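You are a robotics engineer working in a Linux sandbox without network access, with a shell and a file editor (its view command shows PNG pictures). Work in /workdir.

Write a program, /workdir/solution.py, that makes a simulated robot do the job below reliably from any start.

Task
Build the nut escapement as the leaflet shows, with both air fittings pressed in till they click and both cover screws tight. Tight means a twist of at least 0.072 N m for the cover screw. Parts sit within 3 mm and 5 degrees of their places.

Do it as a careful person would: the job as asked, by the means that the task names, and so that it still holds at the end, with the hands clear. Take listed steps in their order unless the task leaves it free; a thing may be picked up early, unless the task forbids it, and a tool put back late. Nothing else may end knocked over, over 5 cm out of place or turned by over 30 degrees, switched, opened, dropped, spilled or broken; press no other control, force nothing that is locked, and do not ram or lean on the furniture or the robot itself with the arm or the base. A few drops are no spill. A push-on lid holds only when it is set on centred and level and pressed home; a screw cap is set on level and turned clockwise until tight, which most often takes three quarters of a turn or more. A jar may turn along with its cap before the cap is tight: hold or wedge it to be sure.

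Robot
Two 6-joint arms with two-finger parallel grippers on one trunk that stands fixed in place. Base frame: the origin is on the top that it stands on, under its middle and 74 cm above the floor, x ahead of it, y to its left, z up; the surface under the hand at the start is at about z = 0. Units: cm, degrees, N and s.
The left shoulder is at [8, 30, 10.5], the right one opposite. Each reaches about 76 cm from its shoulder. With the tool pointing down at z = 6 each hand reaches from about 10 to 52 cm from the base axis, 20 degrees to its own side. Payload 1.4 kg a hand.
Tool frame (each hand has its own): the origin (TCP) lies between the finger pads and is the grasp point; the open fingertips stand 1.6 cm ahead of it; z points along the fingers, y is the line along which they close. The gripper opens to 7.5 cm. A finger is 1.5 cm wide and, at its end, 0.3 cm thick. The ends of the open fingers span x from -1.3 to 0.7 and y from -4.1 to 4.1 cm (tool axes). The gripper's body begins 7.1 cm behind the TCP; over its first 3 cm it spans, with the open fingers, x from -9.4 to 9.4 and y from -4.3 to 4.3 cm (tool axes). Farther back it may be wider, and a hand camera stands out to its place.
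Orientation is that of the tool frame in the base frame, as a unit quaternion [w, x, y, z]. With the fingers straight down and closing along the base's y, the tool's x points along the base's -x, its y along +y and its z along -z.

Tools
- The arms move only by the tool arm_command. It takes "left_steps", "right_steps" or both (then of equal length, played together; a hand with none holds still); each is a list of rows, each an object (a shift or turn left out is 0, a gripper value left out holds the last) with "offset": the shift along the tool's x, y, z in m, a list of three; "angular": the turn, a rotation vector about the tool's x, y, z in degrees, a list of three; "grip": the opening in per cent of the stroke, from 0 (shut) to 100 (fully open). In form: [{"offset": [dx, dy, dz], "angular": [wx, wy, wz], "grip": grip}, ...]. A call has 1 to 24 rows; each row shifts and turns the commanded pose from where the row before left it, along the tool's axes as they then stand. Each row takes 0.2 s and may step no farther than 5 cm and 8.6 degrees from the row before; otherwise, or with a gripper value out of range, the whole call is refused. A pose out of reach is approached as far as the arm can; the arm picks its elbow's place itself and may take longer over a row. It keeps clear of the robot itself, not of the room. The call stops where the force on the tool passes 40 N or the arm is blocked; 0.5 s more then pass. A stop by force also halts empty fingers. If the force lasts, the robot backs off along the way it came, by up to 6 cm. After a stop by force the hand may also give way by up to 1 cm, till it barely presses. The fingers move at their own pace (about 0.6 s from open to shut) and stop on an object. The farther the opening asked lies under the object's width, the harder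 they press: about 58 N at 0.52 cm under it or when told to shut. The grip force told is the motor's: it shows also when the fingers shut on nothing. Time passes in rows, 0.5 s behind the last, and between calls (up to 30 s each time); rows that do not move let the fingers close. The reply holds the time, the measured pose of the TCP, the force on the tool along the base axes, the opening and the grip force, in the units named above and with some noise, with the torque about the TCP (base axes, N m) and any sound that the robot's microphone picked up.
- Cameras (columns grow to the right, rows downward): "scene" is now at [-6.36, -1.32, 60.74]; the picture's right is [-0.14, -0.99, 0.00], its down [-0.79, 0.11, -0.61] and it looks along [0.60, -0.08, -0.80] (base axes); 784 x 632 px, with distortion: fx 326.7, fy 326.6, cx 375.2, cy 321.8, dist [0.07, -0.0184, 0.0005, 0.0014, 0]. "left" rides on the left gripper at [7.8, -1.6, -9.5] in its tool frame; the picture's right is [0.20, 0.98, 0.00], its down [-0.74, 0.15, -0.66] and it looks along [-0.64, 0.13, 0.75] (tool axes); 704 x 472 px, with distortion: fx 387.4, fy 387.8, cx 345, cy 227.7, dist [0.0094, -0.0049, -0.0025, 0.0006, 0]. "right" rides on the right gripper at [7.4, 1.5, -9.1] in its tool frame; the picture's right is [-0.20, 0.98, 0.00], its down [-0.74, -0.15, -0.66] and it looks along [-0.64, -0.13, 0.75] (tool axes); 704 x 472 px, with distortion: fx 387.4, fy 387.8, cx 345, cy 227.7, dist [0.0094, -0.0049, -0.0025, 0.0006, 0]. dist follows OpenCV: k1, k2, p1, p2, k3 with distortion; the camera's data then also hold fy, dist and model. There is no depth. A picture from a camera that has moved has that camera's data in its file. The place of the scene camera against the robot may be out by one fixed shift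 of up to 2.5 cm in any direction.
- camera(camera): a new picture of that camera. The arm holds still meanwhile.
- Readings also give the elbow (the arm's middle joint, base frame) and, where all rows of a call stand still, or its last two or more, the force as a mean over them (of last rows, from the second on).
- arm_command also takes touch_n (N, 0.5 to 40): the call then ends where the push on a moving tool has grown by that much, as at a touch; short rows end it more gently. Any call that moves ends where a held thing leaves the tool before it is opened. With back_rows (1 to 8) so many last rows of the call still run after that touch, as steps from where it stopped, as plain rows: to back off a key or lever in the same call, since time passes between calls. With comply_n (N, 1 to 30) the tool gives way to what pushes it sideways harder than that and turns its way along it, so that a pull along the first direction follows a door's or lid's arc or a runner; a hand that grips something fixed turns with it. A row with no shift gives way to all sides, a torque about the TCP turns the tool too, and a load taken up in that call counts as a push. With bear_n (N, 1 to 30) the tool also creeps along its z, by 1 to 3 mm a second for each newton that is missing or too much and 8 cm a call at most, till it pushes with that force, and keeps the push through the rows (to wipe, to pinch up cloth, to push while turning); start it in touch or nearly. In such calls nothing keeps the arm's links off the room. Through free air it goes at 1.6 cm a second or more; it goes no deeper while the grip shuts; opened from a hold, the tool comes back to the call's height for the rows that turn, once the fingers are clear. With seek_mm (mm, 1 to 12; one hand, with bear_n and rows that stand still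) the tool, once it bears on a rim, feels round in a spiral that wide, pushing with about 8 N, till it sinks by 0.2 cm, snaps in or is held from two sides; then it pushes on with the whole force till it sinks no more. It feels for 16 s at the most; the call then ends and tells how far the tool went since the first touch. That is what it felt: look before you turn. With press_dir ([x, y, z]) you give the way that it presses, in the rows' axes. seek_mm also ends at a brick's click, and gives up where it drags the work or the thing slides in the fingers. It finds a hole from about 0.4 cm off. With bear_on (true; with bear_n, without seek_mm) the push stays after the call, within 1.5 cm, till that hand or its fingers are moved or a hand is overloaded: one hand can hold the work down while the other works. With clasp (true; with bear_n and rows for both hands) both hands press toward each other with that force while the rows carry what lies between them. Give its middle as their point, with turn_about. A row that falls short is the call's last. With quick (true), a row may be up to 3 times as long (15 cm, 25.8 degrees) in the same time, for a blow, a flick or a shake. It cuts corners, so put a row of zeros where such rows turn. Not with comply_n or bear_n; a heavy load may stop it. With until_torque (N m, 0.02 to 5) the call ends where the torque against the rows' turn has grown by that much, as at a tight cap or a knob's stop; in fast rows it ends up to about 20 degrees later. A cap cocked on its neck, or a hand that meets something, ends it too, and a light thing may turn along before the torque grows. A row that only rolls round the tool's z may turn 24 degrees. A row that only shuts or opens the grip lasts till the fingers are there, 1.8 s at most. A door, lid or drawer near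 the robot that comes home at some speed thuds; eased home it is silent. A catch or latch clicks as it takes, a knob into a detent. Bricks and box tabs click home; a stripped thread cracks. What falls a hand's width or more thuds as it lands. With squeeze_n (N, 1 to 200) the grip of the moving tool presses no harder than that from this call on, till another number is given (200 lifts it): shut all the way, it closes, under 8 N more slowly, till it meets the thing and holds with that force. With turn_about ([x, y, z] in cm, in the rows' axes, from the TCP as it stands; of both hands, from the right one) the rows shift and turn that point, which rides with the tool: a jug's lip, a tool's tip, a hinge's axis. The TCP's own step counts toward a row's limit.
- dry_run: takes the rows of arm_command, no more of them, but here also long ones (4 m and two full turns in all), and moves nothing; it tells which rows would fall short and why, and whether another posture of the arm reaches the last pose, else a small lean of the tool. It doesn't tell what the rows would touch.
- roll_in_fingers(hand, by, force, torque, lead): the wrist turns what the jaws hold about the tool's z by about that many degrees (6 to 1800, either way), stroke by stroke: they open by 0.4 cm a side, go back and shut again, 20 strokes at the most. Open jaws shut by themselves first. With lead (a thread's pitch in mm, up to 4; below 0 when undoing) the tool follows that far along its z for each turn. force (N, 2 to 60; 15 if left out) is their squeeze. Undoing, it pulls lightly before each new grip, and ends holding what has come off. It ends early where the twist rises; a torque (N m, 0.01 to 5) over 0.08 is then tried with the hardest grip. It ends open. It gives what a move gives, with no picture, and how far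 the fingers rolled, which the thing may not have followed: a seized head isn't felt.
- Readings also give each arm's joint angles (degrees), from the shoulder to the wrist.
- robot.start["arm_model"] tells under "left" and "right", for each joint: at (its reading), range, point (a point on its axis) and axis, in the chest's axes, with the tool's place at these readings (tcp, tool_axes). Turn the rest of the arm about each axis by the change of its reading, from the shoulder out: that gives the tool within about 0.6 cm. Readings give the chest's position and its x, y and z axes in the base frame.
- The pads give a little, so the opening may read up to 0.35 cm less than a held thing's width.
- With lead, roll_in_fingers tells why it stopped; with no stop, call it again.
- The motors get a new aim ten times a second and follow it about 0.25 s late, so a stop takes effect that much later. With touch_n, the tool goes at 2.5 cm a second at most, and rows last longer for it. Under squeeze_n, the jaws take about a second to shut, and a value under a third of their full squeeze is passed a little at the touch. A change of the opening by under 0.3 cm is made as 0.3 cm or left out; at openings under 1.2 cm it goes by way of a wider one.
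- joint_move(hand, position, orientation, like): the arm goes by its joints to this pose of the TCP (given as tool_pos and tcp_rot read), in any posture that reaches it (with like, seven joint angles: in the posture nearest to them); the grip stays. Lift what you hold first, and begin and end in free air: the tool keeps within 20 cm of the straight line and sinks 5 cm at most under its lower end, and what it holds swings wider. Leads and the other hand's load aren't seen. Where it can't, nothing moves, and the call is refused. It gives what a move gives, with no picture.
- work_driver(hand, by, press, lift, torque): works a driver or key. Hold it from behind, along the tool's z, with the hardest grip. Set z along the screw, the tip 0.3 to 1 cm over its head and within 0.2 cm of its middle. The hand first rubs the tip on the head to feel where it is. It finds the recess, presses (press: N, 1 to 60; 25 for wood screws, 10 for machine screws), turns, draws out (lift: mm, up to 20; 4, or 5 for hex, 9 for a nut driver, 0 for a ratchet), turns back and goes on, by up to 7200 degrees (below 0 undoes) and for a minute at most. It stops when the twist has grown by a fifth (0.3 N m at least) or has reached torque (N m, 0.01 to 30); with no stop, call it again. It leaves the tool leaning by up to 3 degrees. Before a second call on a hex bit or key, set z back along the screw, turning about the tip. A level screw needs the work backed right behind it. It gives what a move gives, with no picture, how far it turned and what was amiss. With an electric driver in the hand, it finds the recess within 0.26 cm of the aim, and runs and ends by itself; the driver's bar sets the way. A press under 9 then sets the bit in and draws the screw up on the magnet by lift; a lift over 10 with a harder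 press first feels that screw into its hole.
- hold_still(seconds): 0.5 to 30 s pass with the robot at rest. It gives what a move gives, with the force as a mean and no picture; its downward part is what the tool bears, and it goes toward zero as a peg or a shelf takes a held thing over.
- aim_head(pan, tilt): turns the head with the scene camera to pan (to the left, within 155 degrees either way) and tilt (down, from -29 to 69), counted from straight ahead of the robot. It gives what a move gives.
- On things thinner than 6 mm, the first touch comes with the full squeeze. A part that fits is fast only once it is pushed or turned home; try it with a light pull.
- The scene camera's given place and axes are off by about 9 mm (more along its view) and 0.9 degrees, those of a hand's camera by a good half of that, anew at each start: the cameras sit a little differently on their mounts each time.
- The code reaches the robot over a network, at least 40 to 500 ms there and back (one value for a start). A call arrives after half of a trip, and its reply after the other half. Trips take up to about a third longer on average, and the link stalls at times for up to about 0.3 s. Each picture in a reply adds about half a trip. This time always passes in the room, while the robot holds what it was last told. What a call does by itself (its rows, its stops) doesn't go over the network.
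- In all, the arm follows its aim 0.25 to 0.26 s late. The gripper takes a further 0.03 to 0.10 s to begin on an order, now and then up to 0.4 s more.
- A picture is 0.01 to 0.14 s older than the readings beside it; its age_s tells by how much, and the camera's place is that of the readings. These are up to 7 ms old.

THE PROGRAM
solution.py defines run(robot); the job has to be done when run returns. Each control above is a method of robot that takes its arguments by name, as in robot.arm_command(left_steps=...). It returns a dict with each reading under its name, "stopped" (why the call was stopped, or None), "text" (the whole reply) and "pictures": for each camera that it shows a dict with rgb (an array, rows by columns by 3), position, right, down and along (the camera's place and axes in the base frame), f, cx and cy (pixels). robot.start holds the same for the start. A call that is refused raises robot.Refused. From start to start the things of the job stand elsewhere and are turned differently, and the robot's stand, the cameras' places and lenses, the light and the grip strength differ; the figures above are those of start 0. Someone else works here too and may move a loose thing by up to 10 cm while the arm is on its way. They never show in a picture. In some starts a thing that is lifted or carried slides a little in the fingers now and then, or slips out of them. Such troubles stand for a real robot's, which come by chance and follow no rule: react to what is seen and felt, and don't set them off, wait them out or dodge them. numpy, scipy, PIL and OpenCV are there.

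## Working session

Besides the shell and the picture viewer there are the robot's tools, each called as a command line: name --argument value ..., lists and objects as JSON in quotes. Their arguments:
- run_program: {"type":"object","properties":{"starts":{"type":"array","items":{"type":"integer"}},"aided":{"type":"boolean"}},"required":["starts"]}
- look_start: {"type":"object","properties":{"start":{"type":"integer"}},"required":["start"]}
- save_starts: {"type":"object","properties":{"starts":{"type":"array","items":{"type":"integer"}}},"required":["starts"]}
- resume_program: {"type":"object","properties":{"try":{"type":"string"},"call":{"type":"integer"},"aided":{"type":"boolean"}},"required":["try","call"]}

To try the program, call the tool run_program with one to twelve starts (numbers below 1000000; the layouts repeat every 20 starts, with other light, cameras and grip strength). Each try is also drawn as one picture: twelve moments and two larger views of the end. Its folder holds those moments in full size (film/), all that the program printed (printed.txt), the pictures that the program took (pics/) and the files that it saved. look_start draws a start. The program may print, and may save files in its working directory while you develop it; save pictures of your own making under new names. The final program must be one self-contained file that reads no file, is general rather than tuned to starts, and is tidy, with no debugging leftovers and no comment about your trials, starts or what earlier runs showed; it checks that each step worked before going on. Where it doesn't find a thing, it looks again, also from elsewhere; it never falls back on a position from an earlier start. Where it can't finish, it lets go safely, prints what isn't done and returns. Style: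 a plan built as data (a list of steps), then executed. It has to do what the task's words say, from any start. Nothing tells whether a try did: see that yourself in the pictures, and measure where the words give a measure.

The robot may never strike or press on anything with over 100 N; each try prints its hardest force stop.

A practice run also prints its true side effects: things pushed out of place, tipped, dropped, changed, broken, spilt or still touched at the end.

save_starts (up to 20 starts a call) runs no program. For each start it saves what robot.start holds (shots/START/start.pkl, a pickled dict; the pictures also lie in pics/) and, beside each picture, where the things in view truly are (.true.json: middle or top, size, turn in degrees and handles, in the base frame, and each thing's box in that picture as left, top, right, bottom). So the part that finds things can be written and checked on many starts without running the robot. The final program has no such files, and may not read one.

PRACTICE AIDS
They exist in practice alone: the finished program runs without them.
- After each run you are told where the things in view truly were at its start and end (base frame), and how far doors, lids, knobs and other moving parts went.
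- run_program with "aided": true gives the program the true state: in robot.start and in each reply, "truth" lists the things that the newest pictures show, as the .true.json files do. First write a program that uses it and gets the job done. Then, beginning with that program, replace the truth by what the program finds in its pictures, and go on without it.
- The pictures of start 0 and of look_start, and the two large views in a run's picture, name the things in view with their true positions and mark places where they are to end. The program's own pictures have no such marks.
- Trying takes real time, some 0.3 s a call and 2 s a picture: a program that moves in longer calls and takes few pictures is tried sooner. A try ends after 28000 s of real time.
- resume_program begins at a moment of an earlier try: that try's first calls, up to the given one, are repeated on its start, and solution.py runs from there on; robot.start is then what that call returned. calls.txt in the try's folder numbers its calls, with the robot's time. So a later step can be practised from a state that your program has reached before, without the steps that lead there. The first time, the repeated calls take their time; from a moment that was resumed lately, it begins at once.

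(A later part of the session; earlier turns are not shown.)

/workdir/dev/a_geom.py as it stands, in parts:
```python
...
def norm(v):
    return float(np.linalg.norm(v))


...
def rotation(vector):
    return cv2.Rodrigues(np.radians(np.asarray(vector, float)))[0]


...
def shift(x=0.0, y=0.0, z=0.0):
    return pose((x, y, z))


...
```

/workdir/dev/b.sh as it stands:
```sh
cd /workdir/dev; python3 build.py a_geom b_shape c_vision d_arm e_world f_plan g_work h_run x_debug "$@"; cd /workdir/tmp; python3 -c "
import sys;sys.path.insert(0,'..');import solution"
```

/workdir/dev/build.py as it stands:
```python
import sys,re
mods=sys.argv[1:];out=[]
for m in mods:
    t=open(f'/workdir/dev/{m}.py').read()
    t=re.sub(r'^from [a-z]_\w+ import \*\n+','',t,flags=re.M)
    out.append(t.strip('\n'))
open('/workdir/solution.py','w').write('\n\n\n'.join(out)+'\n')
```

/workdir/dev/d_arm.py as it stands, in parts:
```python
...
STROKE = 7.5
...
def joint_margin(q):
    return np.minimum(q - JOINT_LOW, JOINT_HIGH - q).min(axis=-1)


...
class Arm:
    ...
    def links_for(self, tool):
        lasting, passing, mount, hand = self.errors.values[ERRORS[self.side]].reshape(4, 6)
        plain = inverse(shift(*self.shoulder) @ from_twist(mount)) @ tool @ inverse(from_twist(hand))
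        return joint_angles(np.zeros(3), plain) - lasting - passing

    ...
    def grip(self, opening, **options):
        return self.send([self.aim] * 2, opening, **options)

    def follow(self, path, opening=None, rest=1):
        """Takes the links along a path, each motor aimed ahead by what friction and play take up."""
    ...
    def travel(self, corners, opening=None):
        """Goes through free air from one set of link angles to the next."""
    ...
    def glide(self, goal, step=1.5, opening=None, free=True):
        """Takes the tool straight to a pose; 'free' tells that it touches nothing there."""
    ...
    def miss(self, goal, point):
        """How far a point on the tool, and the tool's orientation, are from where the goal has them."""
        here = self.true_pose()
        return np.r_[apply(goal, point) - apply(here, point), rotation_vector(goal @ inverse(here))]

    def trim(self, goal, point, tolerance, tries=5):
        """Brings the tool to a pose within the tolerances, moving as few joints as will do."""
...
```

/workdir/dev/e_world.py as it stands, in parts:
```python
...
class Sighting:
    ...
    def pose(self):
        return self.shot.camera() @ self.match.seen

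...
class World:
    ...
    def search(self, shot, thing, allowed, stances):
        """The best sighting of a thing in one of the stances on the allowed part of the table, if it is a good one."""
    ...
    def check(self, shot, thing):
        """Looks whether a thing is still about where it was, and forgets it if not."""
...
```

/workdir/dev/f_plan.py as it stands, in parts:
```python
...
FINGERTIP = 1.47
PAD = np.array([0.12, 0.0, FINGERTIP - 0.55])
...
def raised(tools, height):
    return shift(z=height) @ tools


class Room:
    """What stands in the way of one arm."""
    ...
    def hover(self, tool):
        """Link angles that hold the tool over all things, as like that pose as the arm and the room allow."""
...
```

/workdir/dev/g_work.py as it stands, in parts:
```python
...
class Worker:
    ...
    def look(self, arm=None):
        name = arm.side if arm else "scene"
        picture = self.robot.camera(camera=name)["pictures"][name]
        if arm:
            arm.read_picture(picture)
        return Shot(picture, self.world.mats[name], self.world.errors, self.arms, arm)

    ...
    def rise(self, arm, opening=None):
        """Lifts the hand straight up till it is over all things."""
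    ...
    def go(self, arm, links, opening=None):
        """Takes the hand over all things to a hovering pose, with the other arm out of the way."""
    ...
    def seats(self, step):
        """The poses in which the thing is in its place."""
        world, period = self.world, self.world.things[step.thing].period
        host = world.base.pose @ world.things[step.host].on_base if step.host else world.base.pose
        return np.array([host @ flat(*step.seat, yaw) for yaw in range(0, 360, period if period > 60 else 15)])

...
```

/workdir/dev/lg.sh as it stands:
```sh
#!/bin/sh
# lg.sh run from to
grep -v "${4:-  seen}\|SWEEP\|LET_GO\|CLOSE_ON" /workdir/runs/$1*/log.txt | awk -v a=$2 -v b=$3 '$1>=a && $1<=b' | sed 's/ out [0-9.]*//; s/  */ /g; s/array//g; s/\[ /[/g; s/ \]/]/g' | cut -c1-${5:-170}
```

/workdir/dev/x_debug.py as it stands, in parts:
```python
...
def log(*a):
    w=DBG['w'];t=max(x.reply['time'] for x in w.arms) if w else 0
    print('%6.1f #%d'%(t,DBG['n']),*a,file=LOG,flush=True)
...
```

run_program --starts '[26,29,30,27]' --aided true

```text
start 26: the program ran to its end; ended at 582 s after 295 calls; force stops 0; side effects: none; picture: runs/023_start26/film.png
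truly, at the start (base frame, cm): brass wear plate middle [20.9, 15.0, 1.6], turned -83.0 degrees; track rail middle [27.4, 15.7, 1.7], turned -83.0 degrees; track rail middle [31.9, 16.3, 1.7], turned -83.0 degrees; amber cover middle [43.4, 23.3, 2.1], turned 98.0 degrees; white shuttle middle [34.4, -42.2, 1.4], turned 178.0 degrees; red guide middle [18.8, -21.7, 0.9], turned -142.0 degrees; air cylinder middle [23.2, -35.1, 1.4], turned -140.0 degrees; orange sensor middle [56.2, -26.0, 2.6], turned 129.0 degrees; air fitting middle [20.8, -28.4, 0.6], turned -178.0 degrees; air fitting middle [27.6, -16.0, 0.6], turned 11.0 degrees; cover screw middle [44.1, -21.0, 2.4], turned -89.0 degrees; cover screw middle [44.2, -25.4, 2.4], turned -89.0 degrees; fitting stand middle [38.0, -26.5, 1.2], turned -90.0 degrees; cover rest middle [43.1, 25.6, 0.6], turned -117.0 degrees; screw holder middle [44.1, -23.2, 1.3], turned -89.0 degrees; plate rest middle [25.4, 15.5, 0.6], turned -83.0 degrees
truly, at the end (base frame, cm): brass wear plate middle [29.5, 0.0, 2.2], turned -90.0 degrees; track rail middle [31.1, 0.0, 3.1], turned -90.0 degrees; track rail middle [27.8, 0.0, 3.1], turned -90.0 degrees; amber cover middle [29.5, 0.0, 4.5], turned -90.0 degrees; white shuttle middle [34.4, -42.2, 1.4], turned 178.0 degrees; red guide middle [18.8, -21.7, 0.9], turned -142.0 degrees; air cylinder middle [23.2, -35.1, 1.4], turned -140.0 degrees; orange sensor middle [56.2, -26.0, 2.6], turned 129.0 degrees; air fitting middle [20.8, -28.4, 0.6], turned -178.0 degrees; air fitting middle [27.6, -16.0, 0.6], turned 11.0 degrees; cover screw middle [31.2, 0.0, 3.3], turned -82.0 degrees; cover screw middle [27.9, 0.0, 3.3], turned -148.0 degrees; fitting stand middle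 [38.0, -26.5, 1.2], turned -90.0 degrees; cover rest middle [43.1, 25.6, 0.6], turned -117.0 degrees; plate rest middle [25.4, 15.5, 0.6], turned -83.0 degrees; screw holder middle [44.2, -23.2, 1.3], turned -89.0 degrees
fitted 6 pics 53 cpu 63

start 29: the program ran to its end; ended at 537 s after 307 calls; force stops 0; side effects: none; picture: runs/023_start29/film.png
truly, at the start (base frame, cm): brass wear plate middle [26.4, 31.1, 1.6], turned -125.0 degrees; track rail middle [31.7, 27.3, 1.7], turned -125.0 degrees; track rail middle [35.5, 24.7, 1.7], turned -125.0 degrees; amber cover middle [44.2, 41.3, 0.9], turned -106.0 degrees; white shuttle middle [17.8, -2.0, 1.4], turned 135.0 degrees; red guide middle [18.6, 15.9, 0.9], turned -60.0 degrees; air cylinder middle [26.6, -10.3, 1.4], turned -20.0 degrees; orange sensor middle [52.5, -15.8, 2.6], turned -114.0 degrees; air fitting middle [31.6, -14.1, 0.6], turned 99.0 degrees; air fitting middle [28.8, -25.5, 0.6], turned 23.0 degrees; cover screw middle [44.6, -13.1, 2.4], turned -80.0 degrees; cover screw middle [45.4, -17.4, 2.4], turned -80.0 degrees; cover rest middle [44.8, 31.2, 0.6], turned -101.0 degrees; plate rest middle [30.1, 28.5, 0.6], turned -125.0 degrees; fitting stand middle [38.0, -16.5, 1.2], turned -90.0 degrees; screw holder middle [45.0, -15.3, 1.3], turned -80.0 degrees
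truly, at the end (base frame, cm): brass wear plate middle [29.5, 10.0, 2.2], turned 90.0 degrees; track rail middle [27.9, 10.0, 3.1], turned 90.0 degrees; track rail middle [31.2, 10.0, 3.1], turned 90.0 degrees; amber cover middle [29.5, 10.0, 4.5], turned -90.0 degrees; white shuttle middle [17.8, -2.0, 1.4], turned 135.0 degrees; red guide middle [18.6, 15.9, 0.9], turned -60.0 degrees; air cylinder middle [26.6, -10.3, 1.4], turned -20.0 degrees; orange sensor middle [52.5, -15.8, 2.6], turned -114.0 degrees; air fitting middle [31.6, -14.1, 0.6], turned 99.0 degrees; air fitting middle [28.8, -25.5, 0.6], turned 23.0 degrees; cover screw middle [31.1, 10.0, 3.3], turned -145.0 degrees; cover screw middle [27.8, 10.0, 3.3], turned -117.0 degrees; plate rest middle [30.1, 28.5, 0.6], turned -125.0 degrees; cover rest middle [44.8, 31.2, 0.6], turned -101.0 degrees; fitting stand middle [38.0, -16.5, 1.2], turned -90.0 degrees; screw holder middle [45.1, -15.2, 1.3], turned -82.0 degrees
fitted 6 pics 50 cpu 58

start 30: the program ran to its end; ended at 734 s after 347 calls; force stops 0; side effects: none; picture: runs/023_start30/film.png
truly, at the start (base frame, cm): brass wear plate middle [16.4, 23.6, 1.6], turned -67.0 degrees; track rail middle [22.4, 26.1, 1.7], turned -67.0 degrees; track rail middle [26.6, 27.9, 1.7], turned -67.0 degrees; amber cover middle [47.1, 31.4, 2.1], turned -75.0 degrees; white shuttle middle [19.2, -15.1, 1.4], turned 60.0 degrees; red guide middle [18.0, 3.1, 0.9], turned 74.0 degrees; air cylinder middle [21.2, -25.9, 1.4], turned -86.0 degrees; orange sensor middle [36.1, -32.5, 2.6], turned 88.0 degrees; air fitting middle [17.7, 9.3, 0.6], turned 133.0 degrees; air fitting middle [31.3, -27.0, 0.6], turned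 120.0 degrees; cover screw middle [46.0, -22.7, 2.4], turned -108.0 degrees; cover screw middle [44.6, -26.9, 2.4], turned -108.0 degrees; screw holder middle [45.3, -24.8, 1.3], turned -108.0 degrees; fitting stand middle [38.0, -21.5, 1.2], turned -90.0 degrees; cover rest middle [48.1, 30.1, 0.6], turned -60.0 degrees; plate rest middle [20.5, 25.3, 0.6], turned -67.0 degrees
truly, at the end (base frame, cm): brass wear plate middle [29.5, 5.0, 2.2], turned -90.0 degrees; track rail middle [31.2, 5.0, 3.1], turned -90.0 degrees; track rail middle [27.8, 5.0, 3.1], turned -90.0 degrees; amber cover middle [29.5, 5.0, 4.5], turned -90.0 degrees; white shuttle middle [19.2, -15.1, 1.4], turned 60.0 degrees; red guide middle [18.0, 3.1, 0.9], turned 74.0 degrees; air cylinder middle [21.2, -25.9, 1.4], turned -86.0 degrees; orange sensor middle [36.1, -32.5, 2.6], turned 88.0 degrees; air fitting middle [17.7, 9.3, 0.6], turned 133.0 degrees; air fitting middle [31.3, -27.0, 0.6], turned 120.0 degrees; cover screw middle [31.2, 5.0, 3.3], turned -140.0 degrees; plate rest middle [20.5, 25.3, 0.6], turned -67.0 degrees; fitting stand middle [38.0, -21.5, 1.2], turned -90.0 degrees; cover rest middle [48.1, 30.1, 0.6], turned -60.0 degrees; screw holder middle [45.3, -24.8, 1.3], turned -108.0 degrees
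fitted 6 pics 56 cpu 60

start 27: the program ran to its end; ended at 573 s after 256 calls; force stops 0; side effects: none; picture: runs/023_start27/film.png
truly, at the start (base frame, cm): brass wear plate middle [20.5, 20.9, 1.6], turned -62.0 degrees; track rail middle [26.3, 24.0, 1.7], turned -62.0 degrees; track rail middle [30.3, 26.2, 1.7], turned -62.0 degrees; amber cover middle [46.6, 25.8, 1.8], turned -86.0 degrees; white shuttle middle [30.9, -26.8, 1.4], turned 5.0 degrees; red guide middle [19.1, -19.8, 0.9], turned 115.0 degrees; air cylinder middle [30.8, -41.8, 1.4], turned -34.0 degrees; orange sensor middle [26.3, -17.7, 2.6], turned -139.0 degrees; air fitting middle [51.3, -31.4, 0.6], turned 15.0 degrees; air fitting middle [23.8, -25.4, 0.6], turned -168.0 degrees; cover screw middle [47.8, -21.4, 2.4], turned -87.0 degrees; cover screw middle [48.0, -25.8, 2.4], turned -87.0 degrees; fitting stand middle [38.0, -26.5, 1.2], turned -90.0 degrees; cover rest middle [42.8, 21.5, 0.6], turned -90.0 degrees; screw holder middle [47.9, -23.6, 1.3], turned -87.0 degrees; plate rest middle [24.5, 23.1, 0.6], turned -62.0 degrees
truly, at the end (base frame, cm): brass wear plate middle [29.5, 0.0, 2.2], turned -90.0 degrees; track rail middle [31.2, 0.0, 3.1], turned -90.0 degrees; track rail middle [27.9, 0.0, 3.1], turned -90.0 degrees; amber cover middle [29.4, 0.0, 4.5], turned -90.0 degrees; white shuttle middle [30.9, -26.8, 1.4], turned 5.0 degrees; red guide middle [19.1, -19.8, 0.9], turned 115.0 degrees; air cylinder middle [30.8, -41.8, 1.4], turned -34.0 degrees; orange sensor middle [26.3, -17.7, 2.6], turned -139.0 degrees; air fitting middle [51.3, -31.4, 0.6], turned 15.0 degrees; air fitting middle [23.8, -25.4, 0.6], turned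 -168.0 degrees; cover screw middle [27.8, 0.0, 3.3], turned -56.0 degrees; plate rest middle [24.5, 23.1, 0.6], turned -62.0 degrees; fitting stand middle [38.0, -26.5, 1.2], turned -90.0 degrees; cover rest middle [42.8, 21.5, 0.6], turned -90.0 degrees; screw holder middle [47.9, -23.6, 1.3], turned -87.0 degrees
Setback: the second screw has moved.
Setback: no grasp fits the second screw where it lies.
Not done: second screw.
fitted 5 pics 55 cpu 118
```

```bash
cd /workdir/dev; for s in 26 29 30 27; do echo == $s; grep "roll\|after\|truth" ../runs/023_start$s/log.txt | sed 's/  */ /g' | cut -c1-330 | head -12; done
```

```text
== 26
 356.9 #42 truth [([44.1, -21.0, 2.4], -89.0, 0), ([27.8, 0.0, 3.3], -42.0, 0), ([32.7, -2.7, 2.2], -90.0, 0)]
 356.9 #42 roll right -18.7811112974138 [[ 49. 20. 94. 62. 0. 89.]
 368.1 #44 truth [([44.1, -21.0, 2.4], -89.0, 0), ([27.8, 0.0, 3.3], -42.0, 0), ([32.7, -2.7, 2.2], -90.0, 0)]
 457.0 #44 CALL roll_in_fingers the arm has no room for the strokes | ['fingers rolled: 84.0', 'strokes: 4']
 457.0 #44 after [ 0.09 -0.13 -0.18 1.19 -3.46 93.26] [ 48. 17. 97.98 61.69 -2.91 111.68] 0.77 [1. 1. 4.8]
 457.0 #45 truth [([44.1, -21.0, 2.4], -89.0, 0), ([27.9, 0.0, 3.3], -148.0, 0), ([32.8, -2.7, 2.2], -90.0, 0)]
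 523.0 #50 truth [([31.2, 0.0, 3.3], -38.0, 0), ([27.9, 0.0, 3.3], -148.0, 0), ([32.8, -2.7, 2.2], -90.0, 0)]
 523.0 #50 roll right -16.000588439608848 [[ 45. 23. 89. 63. 0. 95.]
 535.0 #52 truth [([31.2, 0.0, 3.3], -38.0, 0), ([27.9, 0.0, 3.3], -148.0, 0), ([32.8, -2.7, 2.2], -90.0, 0)]
 573.8 #52 CALL roll_in_fingers the arm has no room for the strokes | ['fingers rolled: 45.0', 'strokes: 4']
 573.8 #52 after [-0.07 0.21 0.26 2.69 0.09 91.48] [ 45.47 21.92 91.76 64.6 0.36 117.31] 0.8 [3.8 3.1 0.4]
 573.8 #53 truth [([31.2, 0.0, 3.3], -82.0, 0), ([27.9, 0.0, 3.3], -148.0, 0), ([32.8, -2.7, 2.2], -90.0, 0)]
== 29
 320.2 #36 truth [([44.5, -13.1, 2.4], -80.0, 0), ([27.8, 10.0, 3.3], -30.0, 0), ([32.7, 7.3, 2.2], -90.0, 0)]
 320.2 #36 roll left -21.279576656376662 [[-50. 7. 111. 63. 1. 91.]
 339.5 #38 truth [([44.5, -13.1, 2.4], -80.0, 0), ([27.8, 10.0, 3.3], -30.0, 0), ([32.7, 7.3, 2.2], -90.0, 0)]
 368.5 #38 CALL roll_in_fingers the arm has no room for the strokes | ['fingers rolled: 93.0', 'strokes: 4']
 368.5 #38 after [-0.02 0.05 0.41 1.52 0.32 78.74] [-49.48 5.31 113.6 61.48 1.81 100.23] 0.78 [ 2. -2.5 2.3]
 368.5 #39 truth [([44.5, -13.1, 2.4], -80.0, 0), ([27.8, 10.0, 3.3], -116.0, 0), ([32.7, 7.3, 2.2], -90.0, 0)]
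 480.5 #47 truth [([31.1, 10.0, 3.3], -61.0, 0), ([27.8, 10.0, 3.3], -117.0, 0), ([32.7, 7.3, 2.2], -90.0, 0)]
 480.5 #47 roll left -19.366889117212608 [[-45. 12. 106. 64. 0. 95.]
 495.8 #49 truth [([31.1, 10.0, 3.3], -61.0, 0), ([27.8, 10.0, 3.3], -117.0, 0), ([32.7, 7.3, 2.2], -90.0, 0)]
 525.0 #49 CALL roll_in_fingers the arm has no room for the strokes | ['fingers rolled: 90.0', 'strokes: 4']
 525.0 #49 after [-0.21 -0.08 0.36 1.69 -2.35 74.32] [-44.35 13.06 104.39 65.51 2.29 101.01] 0.81 [ 3.8 -2.2 2.6]
 525.0 #50 truth [([31.1, 10.0, 3.3], -145.0, 0), ([27.8, 10.0, 3.3], -117.0, 0), ([32.7, 7.3, 2.2], -90.0, 0)]
== 30
 465.5 #44 truth [([27.9, 5.0, 3.3], -61.0, 0), ([32.8, 2.3, 2.2], -90.0, 0)]
 465.5 #44 roll left -17.560117116881585 [[-55. 16. 100. 66. 1. 90.]
 489.4 #46 truth [([27.9, 5.0, 3.3], -61.0, 0), ([32.8, 2.3, 2.2], -90.0, 0)]
 518.6 #46 CALL roll_in_fingers the arm has no room for the strokes | ['fingers rolled: 93.0', 'strokes: 4']
 518.6 #46 after [-0.14 0.08 0.35 1.61 -0.47 79. ] [-54.67 15.01 101.52 64.94 2.7 99.91] 0.78 [ 2.4 -2.4 1.5]
 518.6 #47 truth [([27.9, 5.0, 3.3], -139.0, 0), ([32.8, 2.3, 2.2], -90.0, 0)]
 595.3 #52 truth [([31.2, 5.0, 3.3], -59.0, 0), ([27.9, 5.0, 3.3], -138.0, 0), ([32.8, 2.3, 2.2], -90.0, 0)]
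 595.3 #52 roll left -14.98797843890246 [[-51. 20. 94. 67. 1. 94.]
 616.6 #54 truth [([31.2, 5.0, 3.3], -59.0, 0), ([27.9, 5.0, 3.3], -138.0, 0), ([32.8, 2.3, 2.2], -90.0, 0)]
 692.1 #54 CALL roll_in_fingers None | ['fingers rolled: 86.0', 'strokes: 3']
 692.1 #54 after [-0.33 0.13 0.13 -2.22 1.36 93.16] [-51.43 16.4 100.03 63.94 -1.06 117.31] 7.45 [ 1. -1.2 1.4]
 692.1 #55 truth [([31.2, 5.0, 3.3], -138.0, 0), ([27.9, 5.0, 3.3], -133.0, 0), ([32.8, 2.3, 2.2], -90.0, 0)]
== 27
 479.5 #50 truth [([27.8, 0.0, 3.3], -46.0, 0), ([32.7, -2.7, 2.2], -90.0, 0)]
 479.5 #50 roll left -15.325274088154885 [[-61. 21. 93. 66. 0. 99.]
 501.7 #52 truth [([47.8, -21.4, 2.4], -87.0, 0), ([27.8, 0.0, 3.3], -46.0, 0), ([32.7, -2.7, 2.2], -90.0, 0)]
 541.9 #52 CALL roll_in_fingers the twist at the wrist rose to the torque asked for | ['fingers rolled: 5.0', 'strokes: 2']
 541.9 #52 after [0.42 0.24 0.06 1.11 0.6 7.85] [-59.1 28.77 81.45 68.08 0.5 38.42] 7.5 [-1.2 3. 0.3]
 541.9 #53 truth [([27.8, 0.0, 3.3], -56.0, 0), ([32.7, -2.8, 2.2], -90.0, 0)]
```

```bash
cd /workdir/dev; sh lg.sh 023_start27 541 900 XXXX 170 | grep -v "trim True" | tail -12; cat > q1.py <<'E'
PLAN=[s for s in PLAN if s.thing in ('plate','first rail','second rail','cover','first screw','second screw')]
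def probe(self,thing,step):
    w=self.world
    def T(arm,tag):
        r=arm.reply;c=thing.middle
        t=sorted([t for t in r['truth'] if t['name']=='cover screw'],key=lambda t:norm(c-t['centre']))[:1]
        log(tag,[(t['centre'],t['yaw'],t['tilt']) for t in t],'M',r[arm.side+'_moment'],'F',arm.force,'lag',arm.aim-arm.joints,'op',arm.opening,r[arm.side+'_gripper_force'])
    def ring_of(yaws,z=0.08):
        top=self.seats(step)[0,:3,3]+(0,0,3.05+z)
        return np.array([pose(top,rotation(Z*y)@rotation(Y*180))@shift(-PAD[0],0,-FINGERTIP) for y in yaws])
    opts=[]
    for arm in self.arms:
        for yaw in range(0,360,5):
            yaws=yaw-np.arange(0,193,8)
            q=arm.links_for(ring_of(yaws))
            opts.append((-joint_margin(q).min()+99*(np.abs(np.diff(q[:,5])).max()>20),len(opts),arm,yaws))
    m,_,arm,yaws=min(opts,key=lambda o:o[:2]);log('roll',arm.side,m)
    goal=ring_of(yaws)[0]
    self.go(arm,Room(w,arm).hover(ring_of(yaws)[12]),STROKE)
    for i in (24,12,0):
        arm.travel([arm.links_for(raised(ring_of(yaws)[i],3.0))],opening=5.0);w.check(self.look(arm),thing)
    goal=ring_of(yaws)[0]
    arm.glide(raised(goal,1.2),opening=1.8);arm.trim(raised(goal,1.2),PAD,np.array([0.1, 0.1, 0.3, 1.5, 1.5, 1.5]), 3)
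    arm.glide(goal,0.5)
    forces=[15]*13+[25,25,40,40,60,60] if 'first' in thing.name else [8]*6+[12]*7+[20,20]
    for i,f in enumerate(forces):
        tools=ring_of(yaws)
        log('  back',arm.miss(tools[0],PAD))
        arm.trim(tools[0], PAD, np.array([0.15, 0.15, 0.07, 2, 2, 5]), 3)
        arm.grip(0.0,squeeze_n=f);arm.grip(0.0);T(arm,'shut %d %d'%(i,f))
        q=arm.links_for(raised(tools,-0.1*(i<2)))
        for part in (q[1:13],q[13:]):
            ok=arm.follow(part)[0];T(arm,'turn')
        log('  end',arm.miss(tools[-1],PAD))
        if not ok: break
        arm.grip(1.8)
        ok=arm.follow(arm.links_for(tools)[-2::-1],rest=0)[0]
        if not ok: break
    self.look(arm);T(arm,'last')
    arm.grip(1.8,squeeze_n=200);self.rise(arm);arm.grip(STROKE);w.check(self.look(arm),thing)
Worker.probe=probe
E
sh b.sh q1
```

```text
 541.9 #53 truth [([27.8, 0.0, 3.3], -56.0, 0), ([32.7, -2.8, 2.2], -90.0, 0)]
 545.5 #53 plan second screw ('right', ([0. , 0. , 3.65]), 'tilt 10', ([10., 37., 72., 62., 0., 13.])) True None
 558.1 #54 seen holder [48.17 -24.02 1.29] yaw 93 tilt 0 sup 0.92 in 0.96 vis 1.00 
 558.1 #54 seen second fitting [51.56 -31.89 0.53] yaw -76 tilt 88 sup 0.82 in 0.94 vis 1.00 
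 558.1 #54 seen second screw [48.23 -21.83 2.39] yaw 93 tilt 0 sup 0.76 in 0.99 vis 0.53 
 558.1 #54 plan second screw ('right', ([0. , 0. , 3.65]), 'tilt 10', ([10., 38., 71., 63., 0., 13.])) True None
 561.1 #55 seen second screw [49.15 -19.19 0.33] yaw -85 tilt 87 sup 0.79 in 0.96 vis 0.48 
 561.1 #55 SETBACK the second screw has moved
 561.1 #55 RECOVER
 566.2 #55 plan second screw None True None
 566.2 #55 SETBACK no grasp fits the second screw where it lies
 566.2 #55 RECOVER
```

run_program --starts '[26,29,30]' --aided true

```text
start 26: the program ran to its end; ended at 1110 s after 590 calls; force stops 0; side effects: none; picture: runs/024_start26/film.png
truly, at the start (base frame, cm): brass wear plate middle [20.9, 15.0, 1.6], turned -83.0 degrees; track rail middle [27.4, 15.7, 1.7], turned -83.0 degrees; track rail middle [31.9, 16.3, 1.7], turned -83.0 degrees; amber cover middle [43.4, 23.3, 2.1], turned 98.0 degrees; white shuttle middle [34.4, -42.2, 1.4], turned 178.0 degrees; red guide middle [18.8, -21.7, 0.9], turned -142.0 degrees; air cylinder middle [23.2, -35.1, 1.4], turned -140.0 degrees; orange sensor middle [56.2, -26.0, 2.6], turned 129.0 degrees; air fitting middle [20.8, -28.4, 0.6], turned -178.0 degrees; air fitting middle [27.6, -16.0, 0.6], turned 11.0 degrees; cover screw middle [44.1, -21.0, 2.4], turned -89.0 degrees; cover screw middle [44.2, -25.4, 2.4], turned -89.0 degrees; fitting stand middle [38.0, -26.5, 1.2], turned -90.0 degrees; cover rest middle [43.1, 25.6, 0.6], turned -117.0 degrees; screw holder middle [44.1, -23.2, 1.3], turned -89.0 degrees; plate rest middle [25.4, 15.5, 0.6], turned -83.0 degrees
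truly, at the end (base frame, cm): brass wear plate middle [29.6, 0.0, 2.2], turned -90.0 degrees; track rail middle [31.2, 0.0, 3.1], turned -90.0 degrees; track rail middle [27.9, 0.0, 3.1], turned -90.0 degrees; amber cover middle [29.5, 0.0, 4.5], turned -90.0 degrees; white shuttle middle [34.4, -42.2, 1.4], turned 178.0 degrees; red guide middle [18.8, -21.7, 0.9], turned -142.0 degrees; air cylinder middle [23.2, -35.1, 1.4], turned -140.0 degrees; orange sensor middle [56.2, -26.0, 2.6], turned 129.0 degrees; air fitting middle [20.8, -28.4, 0.6], turned -178.0 degrees; air fitting middle [27.6, -16.0, 0.6], turned 11.0 degrees; fitting stand middle [38.0, -26.5, 1.2], turned -90.0 degrees; cover rest middle [43.1, 25.6, 0.6], turned -117.0 degrees; plate rest middle [25.4, 15.5, 0.6], turned -83.0 degrees; screw holder middle [44.1, -23.3, 1.3], turned -88.0 degrees
fitted 6 pics 56 cpu 53

start 29: the program ran to its end; ended at 1099 s after 578 calls; force stops 0; side effects: none; picture: runs/024_start29/film.png
truly, at the start (base frame, cm): brass wear plate middle [26.4, 31.1, 1.6], turned -125.0 degrees; track rail middle [31.7, 27.3, 1.7], turned -125.0 degrees; track rail middle [35.5, 24.7, 1.7], turned -125.0 degrees; amber cover middle [44.2, 41.3, 0.9], turned -106.0 degrees; white shuttle middle [17.8, -2.0, 1.4], turned 135.0 degrees; red guide middle [18.6, 15.9, 0.9], turned -60.0 degrees; air cylinder middle [26.6, -10.3, 1.4], turned -20.0 degrees; orange sensor middle [52.5, -15.8, 2.6], turned -114.0 degrees; air fitting middle [31.6, -14.1, 0.6], turned 99.0 degrees; air fitting middle [28.8, -25.5, 0.6], turned 23.0 degrees; cover screw middle [44.6, -13.1, 2.4], turned -80.0 degrees; cover screw middle [45.4, -17.4, 2.4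], turned -80.0 degrees; cover rest middle [44.8, 31.2, 0.6], turned -101.0 degrees; plate rest middle [30.1, 28.5, 0.6], turned -125.0 degrees; fitting stand middle [38.0, -16.5, 1.2], turned -90.0 degrees; screw holder middle [45.0, -15.3, 1.3], turned -80.0 degrees
truly, at the end (base frame, cm): brass wear plate middle [29.5, 10.0, 2.2], turned 90.0 degrees; track rail middle [27.8, 10.0, 3.1], turned 90.0 degrees; track rail middle [31.2, 10.0, 3.1], turned 90.0 degrees; amber cover middle [29.5, 10.0, 4.5], turned -90.0 degrees; white shuttle middle [17.8, -2.0, 1.4], turned 135.0 degrees; red guide middle [18.6, 15.9, 0.9], turned -60.0 degrees; air cylinder middle [26.6, -10.3, 1.4], turned -20.0 degrees; orange sensor middle [52.5, -15.8, 2.6], turned -114.0 degrees; air fitting middle [31.6, -14.1, 0.6], turned 99.0 degrees; air fitting middle [28.8, -25.5, 0.6], turned 23.0 degrees; cover screw middle [31.2, 10.0, 2.8], turned -94.0 degrees; cover screw middle [27.9, 10.0, 2.8], turned -66.0 degrees; plate rest middle [30.1, 28.5, 0.6], turned -125.0 degrees; cover rest middle [44.8, 31.2, 0.6], turned -100.0 degrees; fitting stand middle [38.0, -16.5, 1.2], turned -90.0 degrees; screw holder middle [45.1, -15.2, 1.3], turned -80.0 degrees
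fitted 6 pics 52 cpu 53

start 30: the program ran to its end; ended at 1320 s after 653 calls; force stops 0; side effects: none; picture: runs/024_start30/film.png
truly, at the start (base frame, cm): brass wear plate middle [16.4, 23.6, 1.6], turned -67.0 degrees; track rail middle [22.4, 26.1, 1.7], turned -67.0 degrees; track rail middle [26.6, 27.9, 1.7], turned -67.0 degrees; amber cover middle [47.1, 31.4, 2.1], turned -75.0 degrees; white shuttle middle [19.2, -15.1, 1.4], turned 60.0 degrees; red guide middle [18.0, 3.1, 0.9], turned 74.0 degrees; air cylinder middle [21.2, -25.9, 1.4], turned -86.0 degrees; orange sensor middle [36.1, -32.5, 2.6], turned 88.0 degrees; air fitting middle [17.7, 9.3, 0.6], turned 133.0 degrees; air fitting middle [31.3, -27.0, 0.6], turned 120.0 degrees; cover screw middle [46.0, -22.7, 2.4], turned -108.0 degrees; cover screw middle [44.6, -26.9, 2.4], turned -108.0 degrees; screw holder middle [45.3, -24.8, 1.3], turned -108.0 degrees; fitting stand middle [38.0, -21.5, 1.2], turned -90.0 degrees; cover rest middle [48.1, 30.1, 0.6], turned -60.0 degrees; plate rest middle [20.5, 25.3, 0.6], turned -67.0 degrees
truly, at the end (base frame, cm): brass wear plate middle [29.5, 5.0, 2.2], turned -90.0 degrees; track rail middle [27.9, 5.0, 3.1], turned -90.0 degrees; amber cover middle [29.5, 5.0, 4.5], turned -90.0 degrees; white shuttle middle [19.2, -15.1, 1.4], turned 60.0 degrees; red guide middle [18.0, 3.1, 0.9], turned 74.0 degrees; air cylinder middle [21.2, -25.9, 1.4], turned -86.0 degrees; orange sensor middle [36.1, -32.5, 2.6], turned 88.0 degrees; air fitting middle [17.7, 9.3, 0.6], turned 133.0 degrees; air fitting middle [31.3, -27.0, 0.6], turned 120.0 degrees; cover screw middle [31.2, 5.0, 2.8], turned -89.0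 degrees; cover screw middle [27.9, 5.0, 2.8], turned -111.0 degrees; plate rest middle [20.5, 25.3, 0.6], turned -67.0 degrees; fitting stand middle [38.0, -21.5, 1.2], turned -90.0 degrees; cover rest middle [48.1, 30.1, 0.6], turned -60.0 degrees; screw holder middle [45.5, -24.8, 1.3], turned -107.0 degrees
fitted 6 pics 59 cpu 57
```

```bash
cd /workdir/dev; cat > t36.py <<'E'
import re,sys
for s in sys.argv[2:]:
    print('==',s);line=''
    for l in open(f'/workdir/runs/{sys.argv[1]}_start{s}/log.txt'):
        m=re.search(r'(shut \d+ \d+|turn|last) \[\(\[.*?, .*?, (.*?)\], (.*?), (\d+)\)\] M \[.*?, .*?, (.*?)\] F (.*?) lag \[(.*?)\] op (\S+) (\S+)',l)
        if m:
            if m[1][0]=='s': line+=f'{m[1][5:]:6s} op{m[8]} g{m[9]} y{float(m[3]):.0f}'
            else: line+=f' | z{m[2]} y{float(m[3]):.0f} M{m[5]} J6 {m[7].split()[-1]}'
        elif ' back ' in l: print(line);line='b'+' '.join(l.split('[')[1].split()[:3])+' '
        elif 'CALL' in l or 'roll' in l: print(l.strip()[:150])
    print(line)
E
python3 t36.py 024 29; python3 t36.py 024 30 | head -22
```

```text
== 29
321.5 #37 roll left -21.83282064462375

b0.04 0.08 0.17 0 15   op0.78 g39.6 y-24 | z3.3 y-116 M0.01 J6 1.13 | z3.3 y151 M0.04 J6 1.62
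b-0.05 -0.12 -0.17 1 15   op0.78 g41.1 y150 | z3.3 y58 M0.06 J6 1.11 | z3.2 y-34 M0.05 J6 1.51
b-0.17 -0.03 -0.33 2 15   op0.78 g40.3 y-34 | z3.2 y-129 M0.07 J6 1.16 | z3.2 y137 M0.06 J6 1.44
b-0.07 -0.13 -0.34 3 15   op0.78 g39.2 y134 | z3.2 y36 M0.05 J6 1.23 | z3.2 y-60 M0.06 J6 1.37
b-0.01 -0.12 -0.19 4 15   op0.78 g40.3 y-61 | z3.1 y-154 M0.07 J6 1.21 | z3.1 y112 M0.02 J6 1.07
b0.01 -0.17 -0.1 5 15   op0.78 g41.4 y113 | z3.1 y18 M0.01 J6 1.3 | z3.1 y-78 M0.06 J6 1.45
b0.23 -0.22 -0.02 6 15   op0.81 g23.3 y-78 | z3.1 y-173 M0.07 J6 1.2 | z3.0 y91 M0.07 J6 0.71
b0.17 -0.15 -0.15 7 15   op0.75 g37.1 y90 | z3.0 y-8 M0.05 J6 1.15 | z3.0 y-104 M0.01 J6 1.15
b0. -0.23 -0.13 8 15   op0.78 g42.1 y-105 | z3.0 y159 M0.05 J6 1.04 | z2.9 y63 M0.04 J6 1.12
b0. -0.22 -0.06 9 15   op0.78 g40.5 y63 | z2.9 y-32 M0.05 J6 1.15 | z2.9 y-127 M0.05 J6 1.2
b0.08 -0.1 -0.01 10 15  op0.78 g22.0 y-127 | z2.9 y138 M0.09 J6 1.03 | z2.9 y42 M0.07 J6 1.04
b0.1 -0.05 -0.03 11 15  op0.75 g38.6 y42 | z2.8 y-37 M0.16 J6 1.75 | z2.8 y-47 M0.13 J6 1.33
b0.01 -0.16 -0.13 12 15  op0.75 g41.8 y-47 | z2.8 y-48 M0.14 J6 1.02 | z2.8 y-50 M0.13 J6 1.44
b0.04 -0.21 -0.07 13 25  op0.0 g45.9 y-50 | z2.8 y-50 M0.03 J6 0.99 | z2.8 y-50 M0.02 J6 1.04
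b0.01 -0.06 -0.24 14 25  op0.75 g46.3 y-50 | z2.8 y-52 M0.17 J6 1.7 | z2.8 y-54 M0.15 J6 2.01
b-0.05 -0.11 -0.25 15 40  op0.06 g0.1 y-54 | z2.8 y-54 M0.03 J6 0.91 | z2.8 y-54 M0.04 J6 0.76
b0.02 -0.1 -0.18 16 40  op0.75 g46.2 y-54 | z2.8 y-55 M0.17 J6 1.56 | z2.8 y-57 M0.15 J6 1.17
b-0.04 -0.03 -0.28 17 60  op0.72 g60.4 y-57 | z2.8 y-64 M0.27 J6 1.69 | z2.8 y-66 M0.27 J6 2.14
782.0 #47 roll left -19.687429727883725
b-0.1 -0.01 -0.17 18 60  op0.75 g59.8 y-66 | z2.8 y-66 M0.14 J6 1.18 | z2.8 y-66 M0.15 J6 1.46 | z2.8 y-66 M-0.07 J6 -2.2
b0.09 -0.05 0.01 0 8    op0.84 g10.1 y-60 | z3.3 y-153 M0.03 J6 0.49 | z3.3 y115 M0.04 J6 0.97
b-0.03 -0.11 0.01 1 8    op0.84 g9.8 y115 | z3.3 y22 M0.05 J6 0.47 | z3.2 y-71 M0.06 J6 0.81
b-0.18 -0.37 -0. 2 8    op0.84 g10.3 y-70 | z3.2 y-163 M0.04 J6 0.17 | z3.2 y104 M0.07 J6 0.5
b0.02 -0.18 0.01 3 8    op0.84 g10.0 y103 | z3.2 y10 M0.02 J6 0.44 | z3.2 y-84 M0.05 J6 0.24
b-0.01 -0.21 0.03 4 8    op0.84 g10.2 y-83 | z3.1 y-177 M0.06 J6 0.37 | z3.1 y90 M0.03 J6 0.21
b-0. -0.29 0.04 5 8    op0.78 g36.4 y89 | z3.1 y-6 M0.04 J6 0.43 | z3.1 y-101 M0.06 J6 0.37
b-0.04 -0.21 -0.08 6 12   op0.78 g40.4 y-101 | z3.1 y164 M0.05 J6 0.22 | z3.0 y68 M0.03 J6 0.44
b-0.1 -0.13 -0.11 7 12   op0.78 g40.6 y67 | z3.0 y-28 M0.08 J6 0.31 | z3.0 y-123 M0.03 J6 0.43
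b-0.12 -0.17 -0.05 8 12   op0.75 g40.0 y-124 | z3.0 y140 M0.04 J6 0.36 | z2.9 y44 M0.06 J6 0.68
b-0.18 -0.13 -0.06 9 12   op0.75 g41.4 y44 | z2.9 y-52 M0.01 J6 0.25 | z2.9 y-147 M0.08 J6 0.67
b0.16 -0.25 -0.03 10 12  op0.75 g32.7 y-148 | z2.9 y116 M0.04 J6 0.08 | z2.9 y20 M0.04 J6 0.54
1019.6 #50   CALL arm_command stopped in row 3 (left hand): the held thing left the tool; the commanded pose is now the measured one | []
b-0.02 -0.35 -0.08 11 12  op0.75 g33.7 y24 | z2.9 y15 M-0.04 J6 0. | z2.9 y6 M0.07 J6 3.42
b0.15 0.42 0.15 12 12  op0.78 g11.2 y-44 | z2.8 y-61 M0.07 J6 2.86 | z2.8 y-62 M0.08 J6 3.17
b0.12 0.04 0.17 13 20  op0.75 g40.2 y-62 | z2.8 y-91 M0.19 J6 3.43 | z2.8 y-93 M0.14 J6 3.89
b0.04 -0.05 0.16 14 20  op0.75 g33.8 y-93 | z2.8 y-93 M0.1 J6 2.97 | z2.8 y-94 M0.12 J6 3.35 | z2.8 y-94 M-0.03 J6 0.23
== 30
496.7 #44 roll left -17.977831464671922

b-0.13 0.03 -0.12 0 15   op0.78 g36.8 y-68 | z3.3 y-162 M0.07 J6 1.15 | z3.3 y104 M0.07 J6 1.18
b0.14 -0.17 -0.06 1 15   op0.78 g37.1 y104 | z3.3 y8 M0.07 J6 1.29 | z3.2 y-88 M0.05 J6 1.34
b-0.06 -0.25 -0.11 2 15   op0.78 g36.8 y-88 | z3.2 y179 M0.04 J6 1.11 | z3.2 y84 M0.07 J6 1.22
b-0.02 -0.17 -0.04 3 15   op0.78 g36.5 y84 | z3.2 y-12 M0.05 J6 1.12 | z3.2 y-109 M0.04 J6 1.16
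b0.04 -0.09 -0.13 4 15   op0.78 g37.4 y-109 | z3.1 y156 M0.04 J6 1.06 | z3.1 y61 M0.06 J6 1.4
b0.15 -0.2 -0.05 5 15   op0.78 g37.6 y61 | z3.1 y-29 M0.03 J6 1.2 | z3.1 y-124 M0.04 J6 1.22
b0.02 -0.16 -0.07 6 15   op0.78 g37.4 y-124 | z3.1 y141 M0.02 J6 1.23 | z3.0 y45 M0.05 J6 1.26
b0.01 -0.23 -0.12 7 15   op0.78 g37.4 y45 | z3.0 y-51 M0.07 J6 1.16 | z3.0 y-148 M0.02 J6 1.29
b0.14 -0.24 -0.1 8 15   op0.75 g35.3 y-149 | z3.0 y116 M0.03 J6 1.41 | z2.9 y19 M0.05 J6 1.26
b0.18 -0.28 -0.07 9 15   op0.78 g33.4 y18 | z2.9 y-77 M0.06 J6 1.27 | z2.9 y-173 M0.09 J6 1.43
b0.33 -0.28 0.01 10 15  op0.75 g37.1 y-173 | z2.9 y92 M0.07 J6 1.38 | z2.9 y-5 M0.09 J6 1.5
b0.27 -0.18 -0.01 11 15  op0.75 g39.4 y-6 | z2.8 y-94 M0.2 J6 2.2 | z2.8 y-96 M0.17 J6 1.91
b0.39 -0.23 0.05 12 15  op0.78 g22.9 y-96 | z2.8 y-96 M0.12 J6 1.77 | z2.8 y-97 M0.13 J6 1.85
b0.41 -0.18 0.12 13 25  op0.75 g44.1 y-97 | z2.8 y-99 M0.22 J6 2.24 | z2.8 y-100 M0.16 J6 2.3
b0.19 -0.22 -0.14 14 25  op0.75 g44.3 y-101 | z2.8 y-102 M0.22 J6 2.1 | z2.8 y-103 M0.19 J6 2.32
b0.36 -0.21 -0.22 15 40  op0.75 g41.5 y-103 | z2.8 y-104 M0.12 J6 1.87 | z2.8 y-105 M0.19 J6 1.94
b0.26 -0.25 -0.15 16 40  op0.75 g43.4 y-105 | z2.8 y-106 M0.11 J6 1.7 | z2.8 y-107 M0.19 J6 2.15
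b0.35 -0.22 -0.13 17 60  op0.71 g55.8 y-107 | z2.8 y-108 M0.09 J6 1.75 | z2.8 y-109 M0.18 J6 2.3
972.1 #54 roll left -15.320609872100462
```

```bash
cd /workdir/dev; python3 t36.py 024 26 | awk 'NR>12 && NR<24'; python3 t36.py 024 26 | tail -7;  python3 t36.py 024 30 | tail -8; grep -c crack ../runs/024*/log.txt; grep "heard" ../runs/02*/log.txt | cut -c1-200 | head
```

```text
b-0.03 0.17 -0.01 9 15   op0.77 g37.1 y42 | z2.9 y-53 M0.04 J6 1.11 | z2.9 y-148 M0.04 J6 1.52
b0.15 0.17 0.07 10 15  op0.77 g35.7 y-148 | z2.9 y119 M0.06 J6 1.34 | z2.9 y24 M0.09 J6 1.19
b0.15 0.09 -0.03 11 15  op0.77 g37.3 y23 | z2.8 y-55 M0.19 J6 1.76 | z2.8 y-75 M0.08 J6 1.91
b0.16 0.08 -0.04 12 15  op0.77 g20.4 y-75 | z2.8 y-76 M0.08 J6 1.37 | z2.8 y-76 M0.08 J6 1.7
b0.1 0.16 -0.06 13 25  op0.74 g44.0 y-76 | z2.8 y-81 M0.21 J6 2.02 | z2.8 y-83 M0.19 J6 2.
b0.18 0.21 -0.13 14 25  op0.74 g41.6 y-83 | z2.8 y-85 M0.25 J6 2.1 | z2.8 y-86 M0.2 J6 2.
b0.23 0.23 -0.05 15 40  op0.74 g40.3 y-86 | z2.8 y-87 M0.17 J6 2.21 | z2.8 y-89 M0.18 J6 2.03
b0.21 0.09 -0.27 16 40  op0.74 g43.0 y-89 | z2.8 y-89 M0.12 J6 1.61 | z2.8 y-89 M0.14 J6 1.95
b0.15 0.23 -0.09 17 60  op0.74 g55.8 y-89 | z2.8 y-91 M0.18 J6 2.14 | z2.8 y-93 M0.26 J6 2.31
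812.3 #51 roll right -16.362835933018673
b0.09 0.16 -0.12 18 60  op0.7 g55.6 y-93 | z2.8 y-94 M0.16 J6 1.78 | z2.8 y-95 M0.24 J6 2.01 | z2.8 y-95 M-0.01 J6 -1.83
b-0.08 0.06 0.1 8 12   op0.8 g30.0 y-100 | z3.0 y164 M0.07 J6 1.12 | z3.0 y69 M0.06 J6 1.73
b-0.03 0.13 -0.04 9 12   op0.77 g37.2 y69 | z2.9 y-25 M0.03 J6 1.43 | z2.9 y-120 M0.06 J6 1.34
b-0.08 0.08 0.03 10 12  op0.8 g37.8 y-121 | z2.9 y145 M0.05 J6 1.44 | z2.9 y49 M0.09 J6 1.72
b0.05 0.2 -0.03 11 12  op0.74 g36.0 y49 | z2.8 y-47 M0.09 J6 1.23 | z2.8 y-86 M0.14 J6 2.53
b-0.16 0.07 -0.07 12 12  op0.77 g39.1 y-87 | z2.8 y-89 M0.21 J6 2.36 | z2.8 y-91 M0.21 J6 2.52
b-0.15 -0. -0.08 13 20  op0.77 g20.1 y-91 | z2.8 y-92 M0.13 J6 1.7 | z2.8 y-92 M0.11 J6 2.43
b-0.12 0.02 -0.07 14 20  op0.74 g35.8 y-92 | z2.8 y-93 M0.23 J6 2.08 | z2.8 y-95 M0.24 J6 1.77 | z2.8 y-95 M-0.01 J6 -1.05
b0.29 -0.02 0.09 7 12   op0.75 g35.5 y75 | z3.0 y-20 M0.08 J6 1.61 | z3.0 y-116 M0.04 J6 2.07
b0.17 -0.01 0.03 8 12   op0.78 g32.8 y-117 | z3.0 y149 M0.06 J6 1.58 | z3.0 y54 M0.02 J6 1.84
b0.12 -0.28 0.05 9 12   op0.78 g34.7 y53 | z2.9 y-41 M0.09 J6 1.79 | z2.9 y-137 M0.04 J6 1.92
b0.08 -0.33 0.03 10 12  op0.75 g33.3 y-138 | z2.9 y127 M0.02 J6 1.37 | z2.9 y32 M0.04 J6 1.8
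b0.05 -0.24 0.06 11 12  op0.75 g40.1 y31 | z2.8 y-63 M0.12 J6 1.84 | z2.8 y-85 M0.08 J6 1.88
b0.15 -0.33 0.13 12 12  op0.0 g19.7 y-85 | z2.8 y-85 M0.05 J6 1.45 | z2.8 y-85 M0.02 J6 1.39
b0.1 -0.39 0.16 13 20  op0.78 g36.1 y-85 | z2.8 y-86 M0.04 J6 1.8 | z2.8 y-87 M0.05 J6 1.73
b0.03 -0.13 0.16 14 20  op0.75 g37.7 y-87 | z2.8 y-88 M0.08 J6 1.75 | z2.8 y-89 M0.05 J6 1.87 | z2.8 y-89 M-0.02 J6 -0.9
../runs/024_start26/log.txt:0
../runs/024_start29/log.txt:0
../runs/024_start30/log.txt:0
../runs/020_start28/log.txt: 266.6 #25   CALL arm_command None | ['heard: snap']
../runs/020_start28/log.txt: 326.9 #29   CALL arm_command None | ['heard: thud']
../runs/020_start28/log.txt: 477.2 #39   CALL arm_command None | ['heard: snap']
```

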